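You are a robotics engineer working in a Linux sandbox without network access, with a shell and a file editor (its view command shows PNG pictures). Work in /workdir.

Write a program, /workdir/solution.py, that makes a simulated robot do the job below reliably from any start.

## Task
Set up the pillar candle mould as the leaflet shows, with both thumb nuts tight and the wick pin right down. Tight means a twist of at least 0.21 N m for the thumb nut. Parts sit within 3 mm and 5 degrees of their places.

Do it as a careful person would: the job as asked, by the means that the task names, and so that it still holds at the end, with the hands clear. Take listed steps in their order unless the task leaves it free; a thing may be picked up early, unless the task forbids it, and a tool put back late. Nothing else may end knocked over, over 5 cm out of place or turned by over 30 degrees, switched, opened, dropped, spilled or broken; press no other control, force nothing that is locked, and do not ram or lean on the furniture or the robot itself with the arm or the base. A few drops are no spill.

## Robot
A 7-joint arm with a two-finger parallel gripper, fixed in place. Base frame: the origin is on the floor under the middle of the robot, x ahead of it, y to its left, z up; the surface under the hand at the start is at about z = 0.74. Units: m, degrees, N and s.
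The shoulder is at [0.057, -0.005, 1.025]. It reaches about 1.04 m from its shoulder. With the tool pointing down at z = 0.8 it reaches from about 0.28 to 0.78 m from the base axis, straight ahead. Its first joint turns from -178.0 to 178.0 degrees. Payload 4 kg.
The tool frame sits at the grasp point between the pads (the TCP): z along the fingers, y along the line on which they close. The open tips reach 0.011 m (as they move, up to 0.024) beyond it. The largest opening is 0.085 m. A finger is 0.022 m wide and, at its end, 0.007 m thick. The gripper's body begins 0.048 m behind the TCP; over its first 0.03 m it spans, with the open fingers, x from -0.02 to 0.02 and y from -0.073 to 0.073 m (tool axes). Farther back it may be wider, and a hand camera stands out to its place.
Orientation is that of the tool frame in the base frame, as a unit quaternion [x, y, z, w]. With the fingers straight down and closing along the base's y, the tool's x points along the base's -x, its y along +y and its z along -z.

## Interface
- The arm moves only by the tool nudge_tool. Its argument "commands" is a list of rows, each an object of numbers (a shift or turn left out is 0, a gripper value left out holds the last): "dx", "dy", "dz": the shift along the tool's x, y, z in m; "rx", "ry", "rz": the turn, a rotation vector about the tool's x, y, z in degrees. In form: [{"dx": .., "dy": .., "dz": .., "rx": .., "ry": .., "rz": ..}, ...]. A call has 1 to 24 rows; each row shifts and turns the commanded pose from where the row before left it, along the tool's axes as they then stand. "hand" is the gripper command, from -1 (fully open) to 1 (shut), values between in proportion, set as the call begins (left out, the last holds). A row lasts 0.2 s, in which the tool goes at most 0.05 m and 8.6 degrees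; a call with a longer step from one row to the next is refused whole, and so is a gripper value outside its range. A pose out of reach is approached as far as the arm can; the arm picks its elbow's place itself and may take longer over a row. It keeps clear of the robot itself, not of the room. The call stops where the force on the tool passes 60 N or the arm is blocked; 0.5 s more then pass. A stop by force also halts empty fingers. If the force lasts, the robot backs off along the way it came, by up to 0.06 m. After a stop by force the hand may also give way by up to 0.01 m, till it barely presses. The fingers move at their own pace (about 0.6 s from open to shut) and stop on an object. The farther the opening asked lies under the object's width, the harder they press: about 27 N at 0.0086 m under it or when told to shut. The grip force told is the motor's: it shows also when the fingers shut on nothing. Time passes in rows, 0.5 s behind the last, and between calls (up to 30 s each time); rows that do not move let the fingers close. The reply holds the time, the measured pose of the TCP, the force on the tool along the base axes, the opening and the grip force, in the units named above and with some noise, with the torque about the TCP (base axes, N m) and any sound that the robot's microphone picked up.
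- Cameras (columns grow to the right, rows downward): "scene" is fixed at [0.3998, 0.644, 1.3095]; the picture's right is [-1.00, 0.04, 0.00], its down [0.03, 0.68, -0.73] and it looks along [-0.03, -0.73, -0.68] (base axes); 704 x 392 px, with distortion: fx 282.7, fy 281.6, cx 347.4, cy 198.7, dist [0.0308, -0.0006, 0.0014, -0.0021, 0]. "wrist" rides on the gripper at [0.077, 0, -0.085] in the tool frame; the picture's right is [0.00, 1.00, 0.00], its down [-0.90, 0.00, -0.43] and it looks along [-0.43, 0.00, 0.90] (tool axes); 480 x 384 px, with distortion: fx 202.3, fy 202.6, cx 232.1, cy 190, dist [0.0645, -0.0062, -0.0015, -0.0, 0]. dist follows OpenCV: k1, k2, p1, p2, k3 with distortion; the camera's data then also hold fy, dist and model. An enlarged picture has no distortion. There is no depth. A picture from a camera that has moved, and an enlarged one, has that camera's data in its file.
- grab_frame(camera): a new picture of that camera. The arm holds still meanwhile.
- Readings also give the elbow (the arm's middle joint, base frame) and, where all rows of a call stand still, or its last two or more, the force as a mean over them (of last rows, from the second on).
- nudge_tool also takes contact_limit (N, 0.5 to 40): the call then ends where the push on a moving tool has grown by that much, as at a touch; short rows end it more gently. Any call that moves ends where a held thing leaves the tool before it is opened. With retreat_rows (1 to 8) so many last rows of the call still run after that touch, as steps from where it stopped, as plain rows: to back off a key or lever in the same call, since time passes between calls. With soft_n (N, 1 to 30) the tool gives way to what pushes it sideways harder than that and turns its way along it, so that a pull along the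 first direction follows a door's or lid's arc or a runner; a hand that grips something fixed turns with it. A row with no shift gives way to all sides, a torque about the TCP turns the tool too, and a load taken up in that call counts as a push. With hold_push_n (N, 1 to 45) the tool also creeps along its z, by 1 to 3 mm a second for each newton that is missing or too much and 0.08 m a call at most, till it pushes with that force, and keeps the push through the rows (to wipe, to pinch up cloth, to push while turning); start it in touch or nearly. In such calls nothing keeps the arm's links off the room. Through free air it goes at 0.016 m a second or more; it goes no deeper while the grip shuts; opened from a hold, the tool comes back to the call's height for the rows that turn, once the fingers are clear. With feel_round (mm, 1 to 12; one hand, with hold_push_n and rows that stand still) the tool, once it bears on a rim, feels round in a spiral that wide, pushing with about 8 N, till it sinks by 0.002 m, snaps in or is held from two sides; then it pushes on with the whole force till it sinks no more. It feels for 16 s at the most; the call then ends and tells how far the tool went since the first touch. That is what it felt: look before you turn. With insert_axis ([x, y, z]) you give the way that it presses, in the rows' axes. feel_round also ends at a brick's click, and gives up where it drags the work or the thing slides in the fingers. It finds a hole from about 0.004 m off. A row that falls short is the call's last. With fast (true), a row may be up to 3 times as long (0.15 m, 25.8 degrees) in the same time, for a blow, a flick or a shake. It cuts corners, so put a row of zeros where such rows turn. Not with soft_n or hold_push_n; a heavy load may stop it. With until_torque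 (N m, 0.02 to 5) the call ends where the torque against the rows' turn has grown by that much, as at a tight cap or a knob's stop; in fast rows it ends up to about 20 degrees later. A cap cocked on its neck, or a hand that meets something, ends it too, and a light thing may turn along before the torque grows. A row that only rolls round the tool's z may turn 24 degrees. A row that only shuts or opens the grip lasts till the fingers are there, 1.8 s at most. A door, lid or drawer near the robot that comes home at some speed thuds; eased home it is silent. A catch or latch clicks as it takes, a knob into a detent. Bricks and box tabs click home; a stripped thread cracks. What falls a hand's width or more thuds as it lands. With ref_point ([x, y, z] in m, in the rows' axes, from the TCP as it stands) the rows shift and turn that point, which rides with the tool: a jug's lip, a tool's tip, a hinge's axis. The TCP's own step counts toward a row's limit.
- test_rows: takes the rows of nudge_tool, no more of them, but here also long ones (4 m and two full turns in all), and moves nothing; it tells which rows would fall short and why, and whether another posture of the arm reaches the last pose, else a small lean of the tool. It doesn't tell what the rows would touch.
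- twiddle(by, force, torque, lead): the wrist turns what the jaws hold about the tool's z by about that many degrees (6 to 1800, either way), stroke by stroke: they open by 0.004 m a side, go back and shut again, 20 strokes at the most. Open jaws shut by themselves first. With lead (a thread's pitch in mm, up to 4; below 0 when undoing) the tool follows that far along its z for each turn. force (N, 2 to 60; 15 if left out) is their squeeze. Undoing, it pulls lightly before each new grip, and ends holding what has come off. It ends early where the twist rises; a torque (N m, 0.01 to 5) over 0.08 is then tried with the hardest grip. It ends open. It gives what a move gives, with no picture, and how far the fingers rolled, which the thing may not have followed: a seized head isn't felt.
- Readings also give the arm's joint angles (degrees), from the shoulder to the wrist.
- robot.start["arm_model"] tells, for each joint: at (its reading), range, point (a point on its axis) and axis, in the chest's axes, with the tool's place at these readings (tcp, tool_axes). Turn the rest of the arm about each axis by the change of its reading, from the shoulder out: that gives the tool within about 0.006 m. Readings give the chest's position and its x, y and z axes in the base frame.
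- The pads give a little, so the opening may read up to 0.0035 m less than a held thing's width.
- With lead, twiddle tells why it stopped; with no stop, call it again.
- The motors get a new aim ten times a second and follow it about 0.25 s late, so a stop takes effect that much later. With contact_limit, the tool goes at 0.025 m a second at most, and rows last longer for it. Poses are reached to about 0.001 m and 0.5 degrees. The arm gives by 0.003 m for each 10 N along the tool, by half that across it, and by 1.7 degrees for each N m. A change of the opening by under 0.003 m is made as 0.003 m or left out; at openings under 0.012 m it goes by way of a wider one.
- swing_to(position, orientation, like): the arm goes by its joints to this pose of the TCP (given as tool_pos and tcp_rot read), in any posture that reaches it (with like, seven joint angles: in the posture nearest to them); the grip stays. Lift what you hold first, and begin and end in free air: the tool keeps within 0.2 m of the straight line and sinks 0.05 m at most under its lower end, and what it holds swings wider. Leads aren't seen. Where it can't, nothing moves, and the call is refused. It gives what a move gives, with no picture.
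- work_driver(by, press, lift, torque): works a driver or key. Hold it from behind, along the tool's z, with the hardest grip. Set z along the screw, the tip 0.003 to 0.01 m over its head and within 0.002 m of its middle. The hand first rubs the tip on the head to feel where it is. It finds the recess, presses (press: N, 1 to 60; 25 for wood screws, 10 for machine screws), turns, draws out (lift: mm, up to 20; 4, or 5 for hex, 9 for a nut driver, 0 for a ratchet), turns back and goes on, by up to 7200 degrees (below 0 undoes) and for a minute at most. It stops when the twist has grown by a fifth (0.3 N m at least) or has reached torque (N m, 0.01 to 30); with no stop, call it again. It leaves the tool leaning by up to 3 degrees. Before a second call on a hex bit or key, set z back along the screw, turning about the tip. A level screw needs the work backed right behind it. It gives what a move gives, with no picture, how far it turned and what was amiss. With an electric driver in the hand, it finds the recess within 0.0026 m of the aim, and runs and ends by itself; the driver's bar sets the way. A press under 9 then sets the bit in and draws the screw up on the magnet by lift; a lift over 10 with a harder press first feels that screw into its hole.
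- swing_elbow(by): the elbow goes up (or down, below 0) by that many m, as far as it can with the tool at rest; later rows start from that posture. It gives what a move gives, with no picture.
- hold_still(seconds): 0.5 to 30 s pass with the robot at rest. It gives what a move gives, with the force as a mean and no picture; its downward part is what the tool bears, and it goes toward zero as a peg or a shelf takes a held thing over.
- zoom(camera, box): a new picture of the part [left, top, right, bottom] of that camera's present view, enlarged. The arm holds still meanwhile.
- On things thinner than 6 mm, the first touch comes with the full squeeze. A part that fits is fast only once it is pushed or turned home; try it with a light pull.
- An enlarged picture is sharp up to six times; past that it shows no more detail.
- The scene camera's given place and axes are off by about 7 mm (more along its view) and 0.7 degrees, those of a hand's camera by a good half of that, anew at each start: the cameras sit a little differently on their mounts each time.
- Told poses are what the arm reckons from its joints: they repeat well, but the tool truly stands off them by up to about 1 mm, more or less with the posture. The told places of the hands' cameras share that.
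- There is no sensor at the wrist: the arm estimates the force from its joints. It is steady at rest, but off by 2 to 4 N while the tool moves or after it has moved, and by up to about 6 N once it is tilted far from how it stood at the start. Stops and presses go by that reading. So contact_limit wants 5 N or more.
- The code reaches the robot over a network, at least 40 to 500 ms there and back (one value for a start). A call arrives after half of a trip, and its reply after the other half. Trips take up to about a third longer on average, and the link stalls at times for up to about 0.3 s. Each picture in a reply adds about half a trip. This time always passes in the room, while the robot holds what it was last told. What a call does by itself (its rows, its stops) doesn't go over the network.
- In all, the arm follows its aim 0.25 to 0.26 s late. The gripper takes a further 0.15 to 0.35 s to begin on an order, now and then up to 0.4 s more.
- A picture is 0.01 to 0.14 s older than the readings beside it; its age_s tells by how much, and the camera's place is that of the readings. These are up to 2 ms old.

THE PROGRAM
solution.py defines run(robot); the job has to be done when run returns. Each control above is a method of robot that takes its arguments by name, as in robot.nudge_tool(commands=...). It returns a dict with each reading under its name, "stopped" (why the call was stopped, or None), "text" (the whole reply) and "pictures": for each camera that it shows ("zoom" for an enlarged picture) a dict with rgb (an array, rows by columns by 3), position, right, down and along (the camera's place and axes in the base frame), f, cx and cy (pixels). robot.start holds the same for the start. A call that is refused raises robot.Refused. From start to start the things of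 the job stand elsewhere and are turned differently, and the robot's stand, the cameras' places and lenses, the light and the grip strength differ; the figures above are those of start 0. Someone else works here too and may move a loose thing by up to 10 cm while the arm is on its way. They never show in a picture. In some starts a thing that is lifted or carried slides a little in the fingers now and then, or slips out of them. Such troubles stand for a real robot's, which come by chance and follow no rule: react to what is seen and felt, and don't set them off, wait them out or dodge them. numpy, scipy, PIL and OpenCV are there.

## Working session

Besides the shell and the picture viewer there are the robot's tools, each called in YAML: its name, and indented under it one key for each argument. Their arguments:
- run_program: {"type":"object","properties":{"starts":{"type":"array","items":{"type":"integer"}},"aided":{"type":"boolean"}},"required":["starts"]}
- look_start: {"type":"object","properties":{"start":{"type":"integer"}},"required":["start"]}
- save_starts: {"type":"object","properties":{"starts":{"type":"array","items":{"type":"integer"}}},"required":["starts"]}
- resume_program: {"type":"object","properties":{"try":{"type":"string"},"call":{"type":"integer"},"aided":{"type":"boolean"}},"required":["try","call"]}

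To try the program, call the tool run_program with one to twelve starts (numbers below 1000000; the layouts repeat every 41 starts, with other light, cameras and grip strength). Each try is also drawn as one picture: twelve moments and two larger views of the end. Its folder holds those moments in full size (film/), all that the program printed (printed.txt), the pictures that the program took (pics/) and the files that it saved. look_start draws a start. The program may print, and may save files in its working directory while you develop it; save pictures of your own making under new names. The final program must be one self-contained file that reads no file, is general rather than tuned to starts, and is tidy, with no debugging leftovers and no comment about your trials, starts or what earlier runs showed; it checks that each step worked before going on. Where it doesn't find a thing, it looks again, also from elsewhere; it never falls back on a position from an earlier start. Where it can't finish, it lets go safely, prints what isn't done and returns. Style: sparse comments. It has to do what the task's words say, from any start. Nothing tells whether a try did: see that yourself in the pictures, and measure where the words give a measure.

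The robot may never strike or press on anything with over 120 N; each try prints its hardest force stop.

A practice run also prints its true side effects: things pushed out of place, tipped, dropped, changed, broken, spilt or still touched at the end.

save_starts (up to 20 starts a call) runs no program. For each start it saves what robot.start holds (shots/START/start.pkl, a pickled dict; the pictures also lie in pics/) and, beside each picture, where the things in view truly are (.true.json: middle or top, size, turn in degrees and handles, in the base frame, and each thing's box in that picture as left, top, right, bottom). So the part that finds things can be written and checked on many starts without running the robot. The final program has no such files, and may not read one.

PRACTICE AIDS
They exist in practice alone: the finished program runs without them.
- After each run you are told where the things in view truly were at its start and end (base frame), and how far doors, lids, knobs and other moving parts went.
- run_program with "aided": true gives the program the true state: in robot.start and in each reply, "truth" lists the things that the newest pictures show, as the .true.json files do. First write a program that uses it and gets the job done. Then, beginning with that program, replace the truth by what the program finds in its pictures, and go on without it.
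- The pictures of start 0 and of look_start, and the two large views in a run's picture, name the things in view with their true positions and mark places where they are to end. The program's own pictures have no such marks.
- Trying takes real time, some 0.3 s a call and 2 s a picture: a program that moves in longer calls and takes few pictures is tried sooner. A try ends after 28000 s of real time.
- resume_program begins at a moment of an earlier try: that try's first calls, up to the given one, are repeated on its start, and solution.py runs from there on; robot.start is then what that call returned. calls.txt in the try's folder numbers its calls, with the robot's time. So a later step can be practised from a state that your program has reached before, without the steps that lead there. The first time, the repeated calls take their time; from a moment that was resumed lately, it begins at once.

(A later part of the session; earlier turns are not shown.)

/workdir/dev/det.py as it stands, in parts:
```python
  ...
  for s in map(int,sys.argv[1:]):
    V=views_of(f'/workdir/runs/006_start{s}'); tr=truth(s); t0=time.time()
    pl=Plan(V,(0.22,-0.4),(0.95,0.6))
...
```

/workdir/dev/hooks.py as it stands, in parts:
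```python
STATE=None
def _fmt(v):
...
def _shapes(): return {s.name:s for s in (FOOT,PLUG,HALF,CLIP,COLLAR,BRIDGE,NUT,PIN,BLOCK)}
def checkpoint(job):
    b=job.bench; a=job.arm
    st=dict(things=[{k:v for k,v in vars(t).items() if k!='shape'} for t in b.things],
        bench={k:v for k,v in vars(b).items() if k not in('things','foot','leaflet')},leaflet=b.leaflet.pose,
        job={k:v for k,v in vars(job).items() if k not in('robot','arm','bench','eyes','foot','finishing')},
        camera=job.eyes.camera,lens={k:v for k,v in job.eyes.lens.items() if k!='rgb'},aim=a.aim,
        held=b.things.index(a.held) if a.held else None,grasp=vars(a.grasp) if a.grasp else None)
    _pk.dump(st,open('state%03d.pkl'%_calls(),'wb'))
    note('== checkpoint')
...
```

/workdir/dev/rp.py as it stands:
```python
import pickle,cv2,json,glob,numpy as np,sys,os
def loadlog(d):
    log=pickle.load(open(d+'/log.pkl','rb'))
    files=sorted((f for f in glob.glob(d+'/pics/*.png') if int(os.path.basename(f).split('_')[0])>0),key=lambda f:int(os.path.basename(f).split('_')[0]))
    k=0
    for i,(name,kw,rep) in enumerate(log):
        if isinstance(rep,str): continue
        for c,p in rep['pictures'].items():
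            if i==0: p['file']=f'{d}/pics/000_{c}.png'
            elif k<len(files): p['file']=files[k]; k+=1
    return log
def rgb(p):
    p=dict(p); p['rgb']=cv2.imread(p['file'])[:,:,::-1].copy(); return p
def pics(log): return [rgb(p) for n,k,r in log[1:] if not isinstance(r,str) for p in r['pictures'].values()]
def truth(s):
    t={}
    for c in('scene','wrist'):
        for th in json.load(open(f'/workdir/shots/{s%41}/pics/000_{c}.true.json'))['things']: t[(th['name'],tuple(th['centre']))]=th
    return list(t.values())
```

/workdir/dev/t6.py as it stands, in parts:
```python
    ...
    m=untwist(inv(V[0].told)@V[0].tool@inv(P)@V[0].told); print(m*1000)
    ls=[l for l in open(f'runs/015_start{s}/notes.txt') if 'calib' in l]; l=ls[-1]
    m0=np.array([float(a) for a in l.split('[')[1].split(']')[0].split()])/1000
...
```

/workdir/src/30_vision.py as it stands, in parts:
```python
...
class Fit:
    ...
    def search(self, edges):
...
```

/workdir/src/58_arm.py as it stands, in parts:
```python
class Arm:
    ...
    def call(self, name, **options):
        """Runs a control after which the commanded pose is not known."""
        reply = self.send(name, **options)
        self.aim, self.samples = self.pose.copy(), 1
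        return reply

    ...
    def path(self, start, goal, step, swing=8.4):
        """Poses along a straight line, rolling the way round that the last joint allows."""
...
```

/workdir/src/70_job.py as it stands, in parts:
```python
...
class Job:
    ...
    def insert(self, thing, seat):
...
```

```bash
cd /workdir; sed -i 's/^STATE=None/STATE=None\nimport warnings; warnings.simplefilter("ignore")/' dev/hooks.py; cat > dev/nv.py <<'EOF'
import sys,re
# nv.py notes from to : compact view
a,b=int(sys.argv[2]),int(sys.argv[3]); pat=sys.argv[4] if len(sys.argv)>4 else ''
for l in open(sys.argv[1]+'/notes.txt'):
    m=re.match(r'#(\d+)',l)
    if m and a<=int(m[1])<=b and 'checkpoint' not in l and re.search(pat,l):
        print(l.strip().replace('foot_top_z=','z').replace('-0.0','0').replace('0.0 ','0 ').replace('0.0|','0|').replace('0.0>','0>')[:150])
EOF
python3 dev/nv.py runs/018_start2 30 300 'found|plan|TROUBLE|SETBACK|set down|stopped|grip'; echo; python3 dev/nv.py runs/018_start9 30 400 'found|plan|TROUBLE|SETBACK|set down|stopped|grip'
```

```text
#33 grip 0.018 [-0.6 0.7 -0.2]
#50 o18 found clip q0.85 n578 d <-0.4 -0.8 0.4|0 0 1.9> err[-0.5 -0.7 0.6] tilt=90 z[0.74, 0.753]
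#50 plan clip 5.63
#58 grip 0.018 [0.5 1.4 -0.9]
#61 plan clip 0
#66 stopped stopped in row 6: the force on the tool changed by as much a [-1.5 0.4 -0.9]
#66 set down <1.1 0.1 0.2|0.3 -0.3 0.2> [-1.5 0.4 -0.9]
#70 plan half 0
#78 grip 0.0055 [-0.8 1.0 0.1]
#95 o30 found half q0.88 n1439 d <0.3 1.1 0|11.2 0.2 -2.1> err[0.7 -0.3 -0.4] tilt=90 z[0.732, 0.776]
#95 plan half 6.15
#103 grip 0.018 [-0.7 0.7 1.1]
#106 plan half 0
#110 stopped stopped in row 7: the force on the tool changed by as much a [-1.3 0.3 -1.6]
#110 set down <0.4 0.1 -0.1|-0.2 -0.2 0.1> [-1.3 0.3 -1.6]
#114 plan pin 0
#114 plan pin 0
#122 grip 0.018 [-0.7 -0.7 -2.4]
#138 o45 found pin q0.68 n766 d <1.3 0.6 0.4|0 0 -0.3> err[0.8 2.0 0.5] tilt=86 z[0.731, 0.761]
#159 o46 found block q0.85 n339 d <-0.1 0.2 0|0 0 -1.4> err[0.7 0 0.0] tilt=0 z[0.74, 0.78]
#159 plan pin inf
#159 plan pin inf
#159 TROUBLE the pin cannot be gripped where it is
#159 plan nut 0
#167 grip 0.0295 [0.2 1.0 0.1]
#184 o52 found nut q0.75 n729 d <0.6 -0.3 0|0 0 0> err[-1.9 0.1 0.5] tilt=180 z[0.74, 0.757]
#184 plan nut inf
#184 plan nut inf
#184 TROUBLE the nut cannot be gripped where it is
#184 plan collar 0
#187 TROUBLE the collar is not where it was
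#187 plan plug 0
#195 grip 0.0455 [-0.5 0.7 -1.6]
#212 o60 found plug q0.84 n466 d <0 -0.2 0|0 0 0> err[-0.1 0.8 -0.2] tilt=180 z[0.74, 0.762]
#212 plan plug inf
#212 plan plug 10.1
#220 grip 0.046 [-2.5 0.5 0.2]
#223 plan plug inf
#223 plan plug inf
#223 plan plug 6.75
#228 stopped stopped in row 7: the force on the tool changed by as much a [0.9 0.1 -1.5]
#228 set down <0.4 -0.2 -0.4|-0.1 0.1 -0.1> [0.9 0.1 -1.5]
#231 plan plug 6.75
#239 grip 0.0452 [-1.2 -1.0 0.4]
#242 plan plug 3.48
#247 stopped stopped in row 6: the force on the tool changed by as much a [-0.2 -0.5 -1.2]
#247 set down <-0.1 -0.5 -0.2|-0.1 0 -0.1> [-0.2 -0.5 -1.2]

#33 grip 0.018 [0.4 1.4 0.1]
#50 o18 found clip q0.84 n451 d <-0.9 0.6 0.1|0 0 0.3> err[0.2 0.3 0.3] tilt=90 z[0.74, 0.753]
#50 plan clip inf
#50 plan clip inf
#50 TROUBLE the clip cannot be gripped where it is
#50 plan half 0
#58 grip 0.0056 [-0.7 1.1 0.6]
#75 o24 found half q0.85 n1059 d <-0.9 -2.2 -0.9|-10.9 0.1 0.9> err[-0.1 -0.5 -1.3] tilt=90 z[0.732, 0.776]
#75 plan half 5.85
#83 grip 0.018 [-1.0 -0.3 -2.7]
#86 plan half 0
#91 stopped stopped in row 7: the force on the tool changed by as much a [1.8 1.5 2.0]
#91 set down <0.3 0.2 -0.5|0.1 -0.1 0> [1.8 1.5 2.0]
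#95 plan pin 0
#95 plan pin 0
#103 grip 0.018 [0.5 0.7 0.5]
#119 o36 found pin q0.66 n651 d <-1.8 -1.1 -0.4|0 0 2.4> err[0.5 -0.4 -0.3] tilt=86 z[0.729, 0.763]
#140 o37 found block q0.83 n312 d <-0.1 0.1 0|0 0 -1.8> err[0.4 -0.5 0.0] tilt=0 z[0.74, 0.78]
#140 plan pin inf
#140 plan pin inf
#140 TROUBLE the pin cannot be gripped where it is
#140 plan nut 0
#148 grip 0.0287 [-0.8 0.4 -0.1]
#165 o43 found nut q0.76 n1177 d <-0.1 -0.9 0|0 0 0> err[-1.0 -0.4 -2.5] tilt=169 z[0.74, 0.762]
#165 plan nut inf
#165 plan nut 7.09
#171 SETBACK the nut is not where it was
#182 o50 found nut q0.77 n1432 d <-0.5 0.3 0|0 0 0> err[-0.8 -0.8 -2.5] tilt=169 z[0.74, 0.762]
#182 plan nut inf
#182 plan nut 6.96
#188 SETBACK the nut is not where it was
#199 o57 found nut q0.75 n1432 d <-0.8 0.3 0|0 0 0> err[-0.8 -0.5 -2.5] tilt=169 z[0.74, 0.762]
#199 plan nut inf
#199 plan nut 6.98
#205 SETBACK the nut is not where it was
#216 o64 found nut q0.81 n1086 d <0 0.7 0|0 0 0> err[0.9 0.7 -2.5] tilt=169 z[0.74, 0.762]
#216 plan collar 1.25
#224 grip 0.0568 [0.8 0.4 -0.7]
#241 o71 found collar q0.80 n1583 d <-0.2 -0.3 0|0 0 0> err[0.7 0.3 0.5] tilt=0 z[0.74, 0.761]
#242 plan plug 0
#250 grip 0.0461 [-0.4 0.6 -0.8]
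#309 TROUBLE not found: plug
```

```bash
cd /workdir && python3 - <<'EOF'
import cv2,numpy as np
def g(s,o,k=0):
    im=cv2.imread(f'runs/018_start{s}/o{o:03d}.jpg'); im=im[:,480*k:480*k+480].copy(); cv2.putText(im,f'{s}/o{o}',(3,14),0,0.5,(255,0,255),1); return im
L=[g(2,20),g(2,22),g(2,32),g(2,33),g(2,34),g(2,45,1),g(9,44),g(2,62),g(2,67)]
cv2.imwrite('dev/v.png',np.vstack([np.hstack(L[i:i+3]) for i in(0,3,6)]))
EOF
python3 dev/nv.py runs/018_start2 50 112 ' o[0-9]'; python3 dev/nv.py runs/018_start2 212 260 ' o[0-9]'
```

```text
#50 o18 found clip q0.85 n578 d <-0.4 -0.8 0.4|0 0 1.9> err[-0.5 -0.7 0.6] tilt=90 z[0.74, 0.753]
#53 o19 see clip q0.75 n133 d <-0.3 1.2 0|0 0 0> err[0.2 1.8 0.6] tilt=90 z[0.74, 0.753]
#55 o20 see clip q0.68 n134 d <-0.9 -0.6 0|0 0 0> err[-0.7 1.2 0.6] tilt=90 z[0.74, 0.753]
#59 o21 held clip q0.78 n103 d <-0.3 -0.1 0|0 0.8 0.1> err[0.5 1.2 -0.6] tilt=90 z[0.74, 0.753]
#64 o22 held clip q0.71 n102 d <0 0.1 -0.1|0 0 0> err[0.6 0.2 -0.2] tilt=179 z[0.775, 0.835]
#64 o23 held clip q0.75 n92 d <-0.2 0.1 -0.3|0 1.8 0> err[0.5 0.2 -0.1] tilt=179 z[0.775, 0.835]
#70 o24 see clip q0.79 n159 d <0.8 0.9 0|0 0 0.3> err[0.4 0.4 0.0] tilt=180 z[0.74, 0.8]
#73 o25 see half q0.86 n247 d <0.8 -0.4 0|0 0 -0.2> err[-0.7 -0.5 0.0] tilt=0 z[0.74, 0.82]
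#75 o26 see half q0.83 n202 d <0.1 -0.7 0|0 0 0> err[-0.6 -1.2 0.0] tilt=0 z[0.74, 0.82]
#79 o27 held half q0.77 n156 d <-0.7 -0.7 0|0 0 -1.8> err[0 0 0] tilt=0 z[0.74, 0.82]
#86 o28 see half q0.16 n307 d <-0.4 0.6 0|0 0 -4.2> err[-37.4 7.0 52.5] tilt=90 z[0.732, 0.776]
#86 o29 freer half q0.15 n307 d <-0.8 1.1 -0.6|0 0 -5.1> err[-37.7 7.5 51.9] tilt=90 z[0.732, 0.776]
#95 o30 found half q0.88 n1439 d <0.3 1.1 0|11.2 0.2 -2.1> err[0.7 -0.3 -0.4] tilt=90 z[0.732, 0.776]
#98 o31 see half q0.78 n339 d <0.3 -0.3 0|0 0 0> err[1.0 -0.6 -0.4] tilt=90 z[0.732, 0.776]
#100 o32 see half q0.78 n290 d <0.1 0.6 0|0 0 0> err[1.1 0.1 -0.4] tilt=90 z[0.732, 0.776]
#104 o33 held half q0.82 n245 d <-0.8 0.3 0|0.1 0.2 -0.6> err[0.7 0.4 0.4] tilt=90 z[0.732, 0.776]
#108 o34 held half q0.50 n246 d <0 -0.2 -2.2|-0.3 1.0 -2.2> err[-0.7 -0.5 -1.9] tilt=180 z[0.775, 0.856]
#108 o35 held half q0.46 n245 d <0.3 -0.2 -2.0|-0.4 1.0 -1.8> err[-0.6 -0.3 -1.7] tilt=180 z[0.775, 0.856]
#108 o36 held half q0.91 n248 d <0.1 0.7 -0.5|-0.3 0 -4.6> err[0.7 -0.4 0.3] tilt=180 z[0.775, 0.856]
#108 o37 held half q0.38 n249 d <0.4 -0.4 -2.8|0 1.9 0> err[-1.5 0.1 -2.5] tilt=180 z[0.775, 0.856]
#108 o38 held half q0.70 n249 d <0.4 1.4 0.2|0 -0.1 -4.7> err[1.1 0.2 1.2] tilt=180 z[0.775, 0.856]
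#212 o60 found plug q0.84 n466 d <0 -0.2 0|0 0 0> err[-0.1 0.8 -0.2] tilt=180 z[0.74, 0.762]
#215 o61 see plug q0.91 n111 d <-0.1 0.7 0|0 0 0> err[0.5 0.2 -0.2] tilt=180 z[0.74, 0.762]
#217 o62 see plug q0.72 n101 d <-0.3 -0.6 0|0 0 0> err[0.3 -0.4 -0.2] tilt=180 z[0.74, 0.762]
#221 o63 held plug q0.93 n68 d <-0.7 -0.1 0|0.1 -1.2 0> err[0.2 -0.4 0.2] tilt=180 z[0.74, 0.762]
#226 o64 held plug q0.95 n68 d <0 0 -0.1|0 0.1 0> err[1.1 -1.2 0.5] tilt=89 z[0.774, 0.825]
#226 o65 held plug q0.97 n68 d <0.3 0 0.4|0 -0.3 0> err[1.4 -1.2 1.0] tilt=89 z[0.774, 0.825]
#234 o66 see plug q0.79 n130 d <0.4 -4.4 0|0 0 0.2> err[1.0 -0.8 -0.4] tilt=90 z[0.735, 0.792]
#236 o67 see plug q0.70 n139 d <0.1 0.9 0|0 0 0> err[1.2 0.1 -0.4] tilt=90 z[0.735, 0.792]
#240 o68 held plug q0.70 n109 d <-0.1 -0.5 0|1.5 -0.2 0.2> err[1.1 -0.6 0.4] tilt=90 z[0.735, 0.792]
#245 o69 held plug q0.69 n108 d <0 0.1 0|-0.1 -0.1 0.1> err[-0.5 1.3 -0.8] tilt=0 z[0.774, 0.796]
#245 o70 held plug q0.95 n109 d <0.6 0 1.0|0 0.2 0.1> err[0.1 1.3 0.2] tilt=0 z[0.774, 0.796]
#251 o71 see plug q0.95 n131 d <-0.8 -0.7 0|0 0 0> err[-0.3 -1.3 0.0] tilt=0 z[0.74, 0.762]
```

View /workdir/dev/v.png

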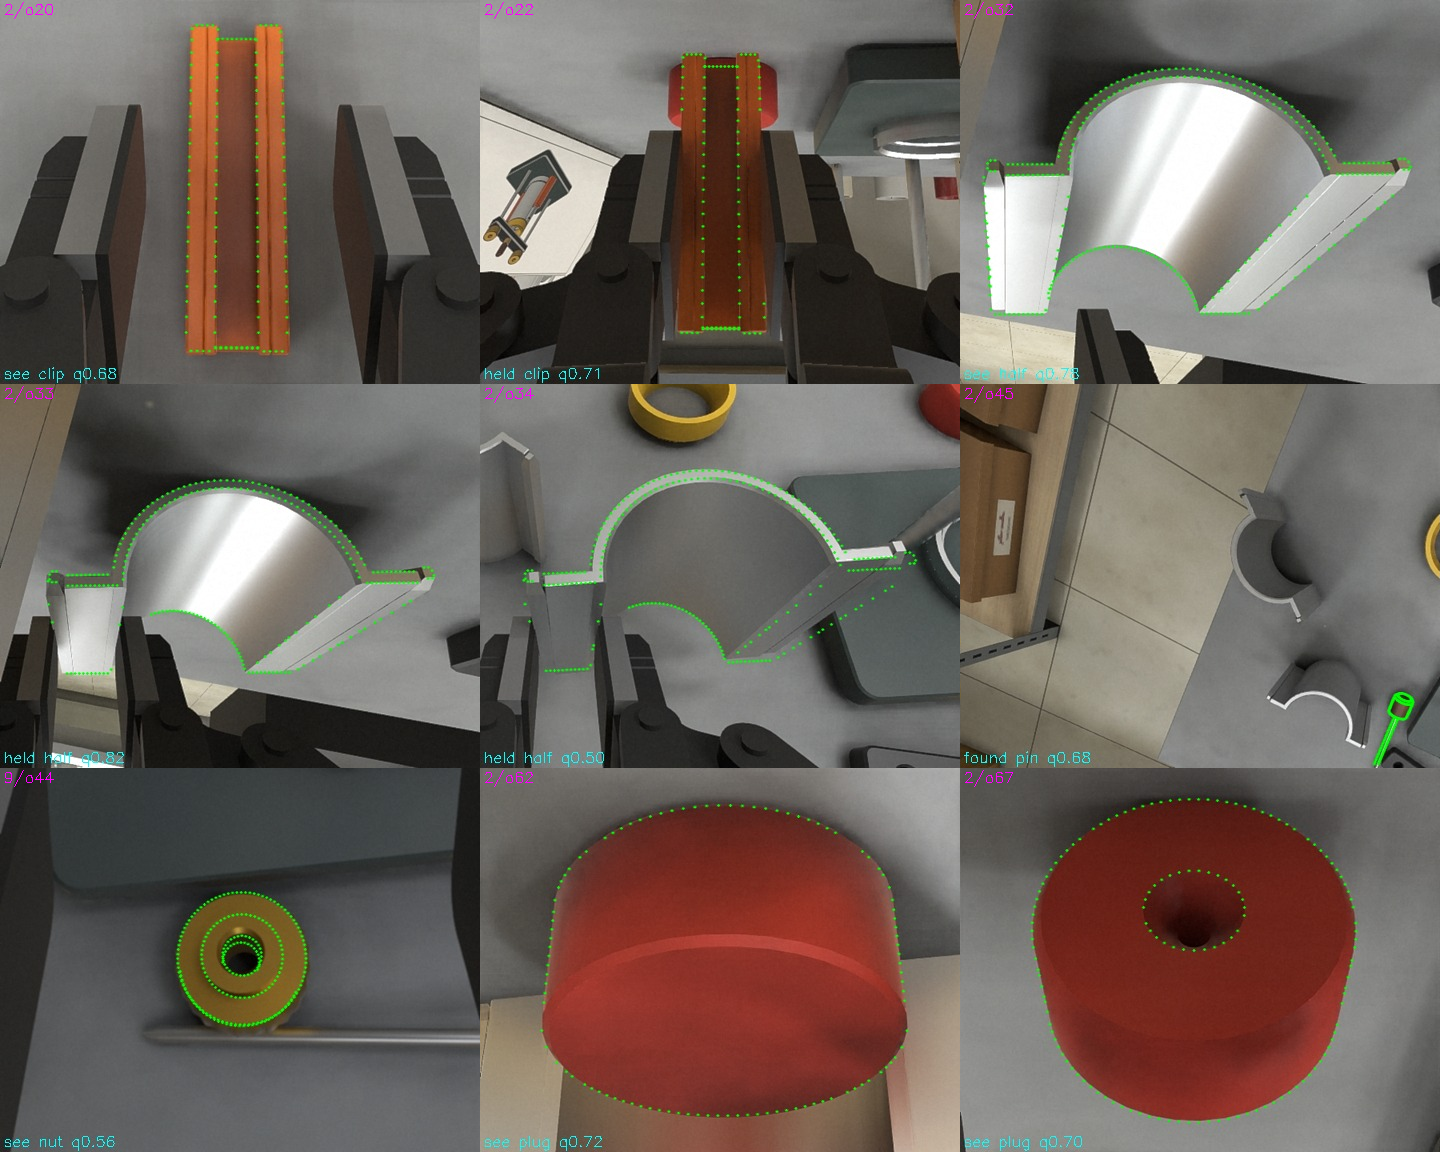

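```bash
cd /workdir && python3 - <<'EOF'
import cv2,numpy as np,glob
def g(s,c):
    im=cv2.imread(f'runs/018_start{s}/pics/{c:03d}_zoom.png'); im=cv2.resize(im,None,fx=1.5,fy=1.5,interpolation=cv2.INTER_CUBIC); im=(255*(im/255.)**0.8).astype(np.uint8); cv2.putText(im,f'{s}/{c}',(3,14),0,0.5,(255,0,255),1); return im
import os
print([os.path.basename(f) for f in sorted(glob.glob('runs/018_start2/pics/*.png'))][30:60])
L=[g(2,98),g(2,100),g(2,108),g(2,75)]
cv2.imwrite('dev/v.png',np.vstack([np.hstack(L[i:i+2]) for i in(0,2)]))
EOF
```

```text
['072_zoom.png', '079_zoom.png', '086_zoom.png', '089_zoom.png', '092_zoom.png', '096_zoom.png', '104_zoom.png', '107_zoom.png', '108_zoom.png', '110_zoom.png', '111_zoom.png', '114_zoom.png', '115_zoom.png', '119_zoom.png', '121_zoom.png', '126_zoom.png', '130_zoom.png', '137_zoom.png', '140_zoom.png', '143_zoom.png', '147_zoom.png', '154_zoom.png', '156_zoom.png', '157_zoom.png', '159_zoom.png', '160_zoom.png', '163_zoom.png', '164_zoom.png', '166_zoom.png', '167_zoom.png'][ WARN:0@0.008] global loadsave.cpp:275 findDecoder imread_('runs/018_start2/pics/098_zoom.png'): can't open/read file: check file path/integrity
Traceback (most recent call last):
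  File "<stdin>", line 6, in <module>
  File "<stdin>", line 3, in g
cv2.error: OpenCV(4.12.0) /io/opencv/modules/imgproc/src/resize.cpp:4208: error: (-215:Assertion failed) !ssize.empty() in function 'resize'
```

View /workdir/dev/v.png

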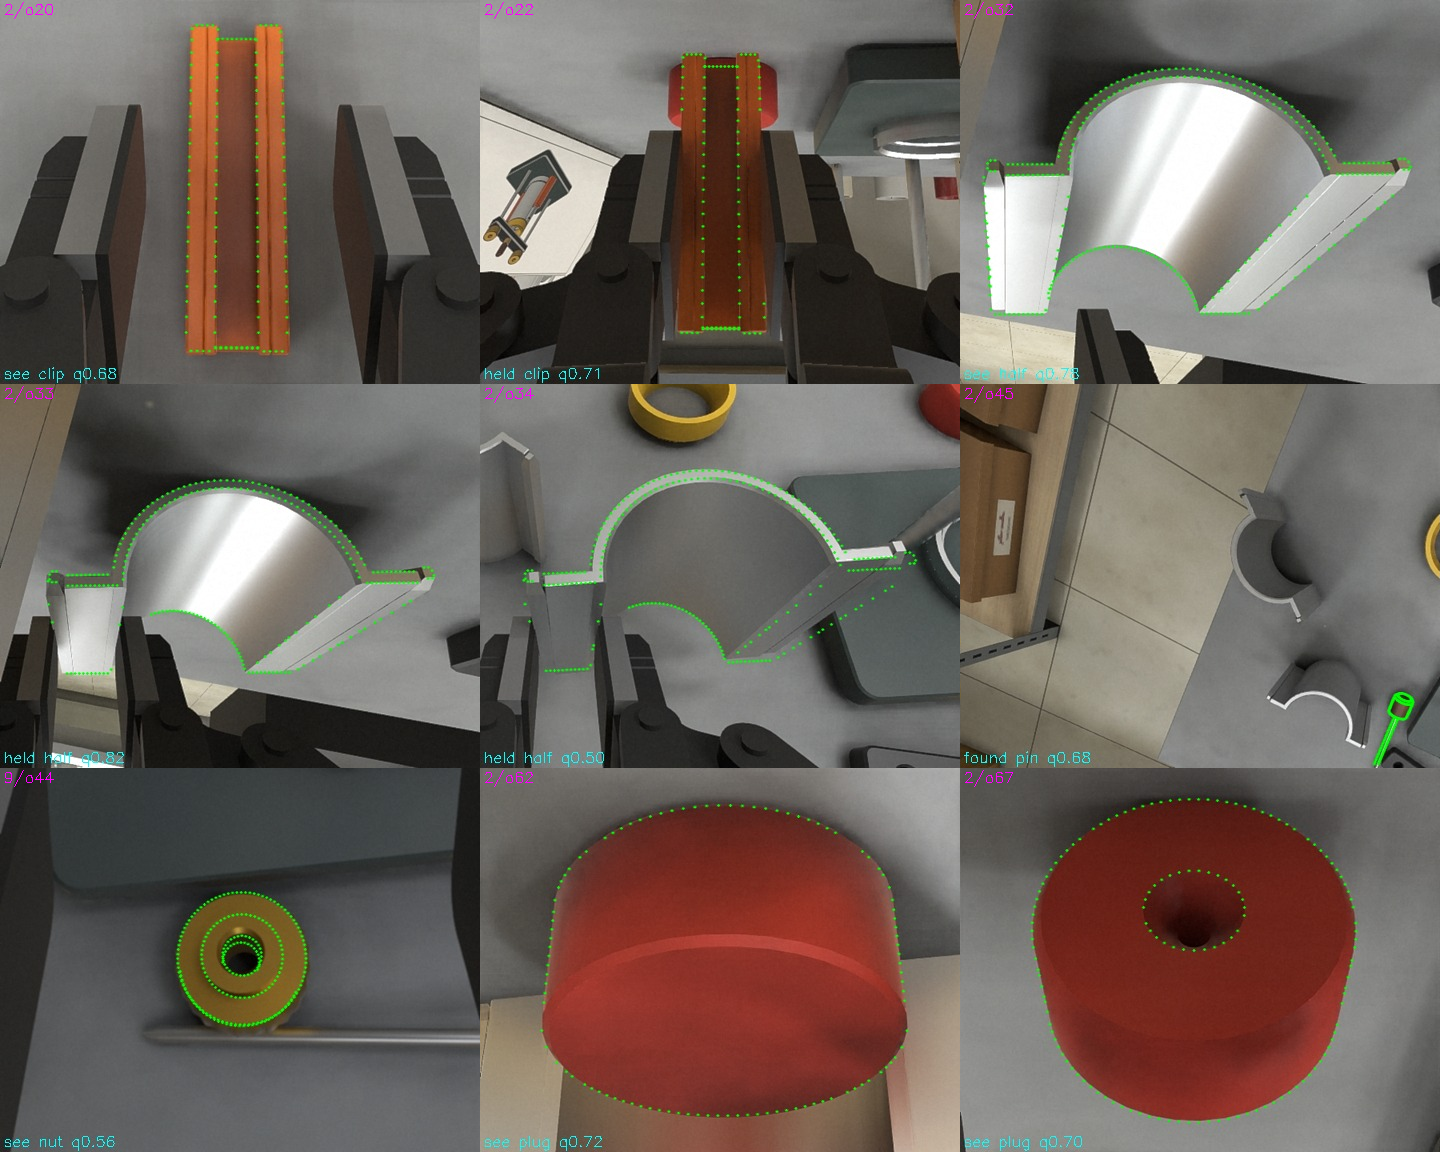

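```bash
cd /workdir && cat > dev/pic.py <<'EOF'
import sys; sys.path.insert(0,'/workdir/dev')
from rp import *
# pic.py ncols scale run:call[:x0,y0,x1,y1] ...
n,sc=int(sys.argv[1]),float(sys.argv[2]); ims=[]
for a in sys.argv[3:]:
    p=a.split(':'); log=loadlog('/workdir/runs/'+p[0]); im=cv2.imread(list(log[int(p[1])][2]['pictures'].values())[-1]['file'])
    if len(p)>2: x0,y0,x1,y1=map(int,p[2].split(',')); im=im[y0:y1,x0:x1]
    im=cv2.resize(im,None,fx=sc,fy=sc,interpolation=cv2.INTER_CUBIC if sc>1 else cv2.INTER_AREA); cv2.putText(im,a[:18],(3,14),0,0.5,(255,0,255),1); ims.append(im)
h=max(i.shape[0] for i in ims); w=max(i.shape[1] for i in ims)
ims=[cv2.copyMakeBorder(i,0,h-i.shape[0],0,w-i.shape[1],0) for i in ims]
while len(ims)%n: ims.append(ims[0]*0)
cv2.imwrite('/workdir/dev/v.png',np.vstack([np.hstack(ims[i:i+n]) for i in range(0,len(ims),n)]))
EOF
python3 dev/pic.py 2 1.5 018_start2:98 018_start2:100 018_start2:108 018_start2:75
```

```text
(no output)
```

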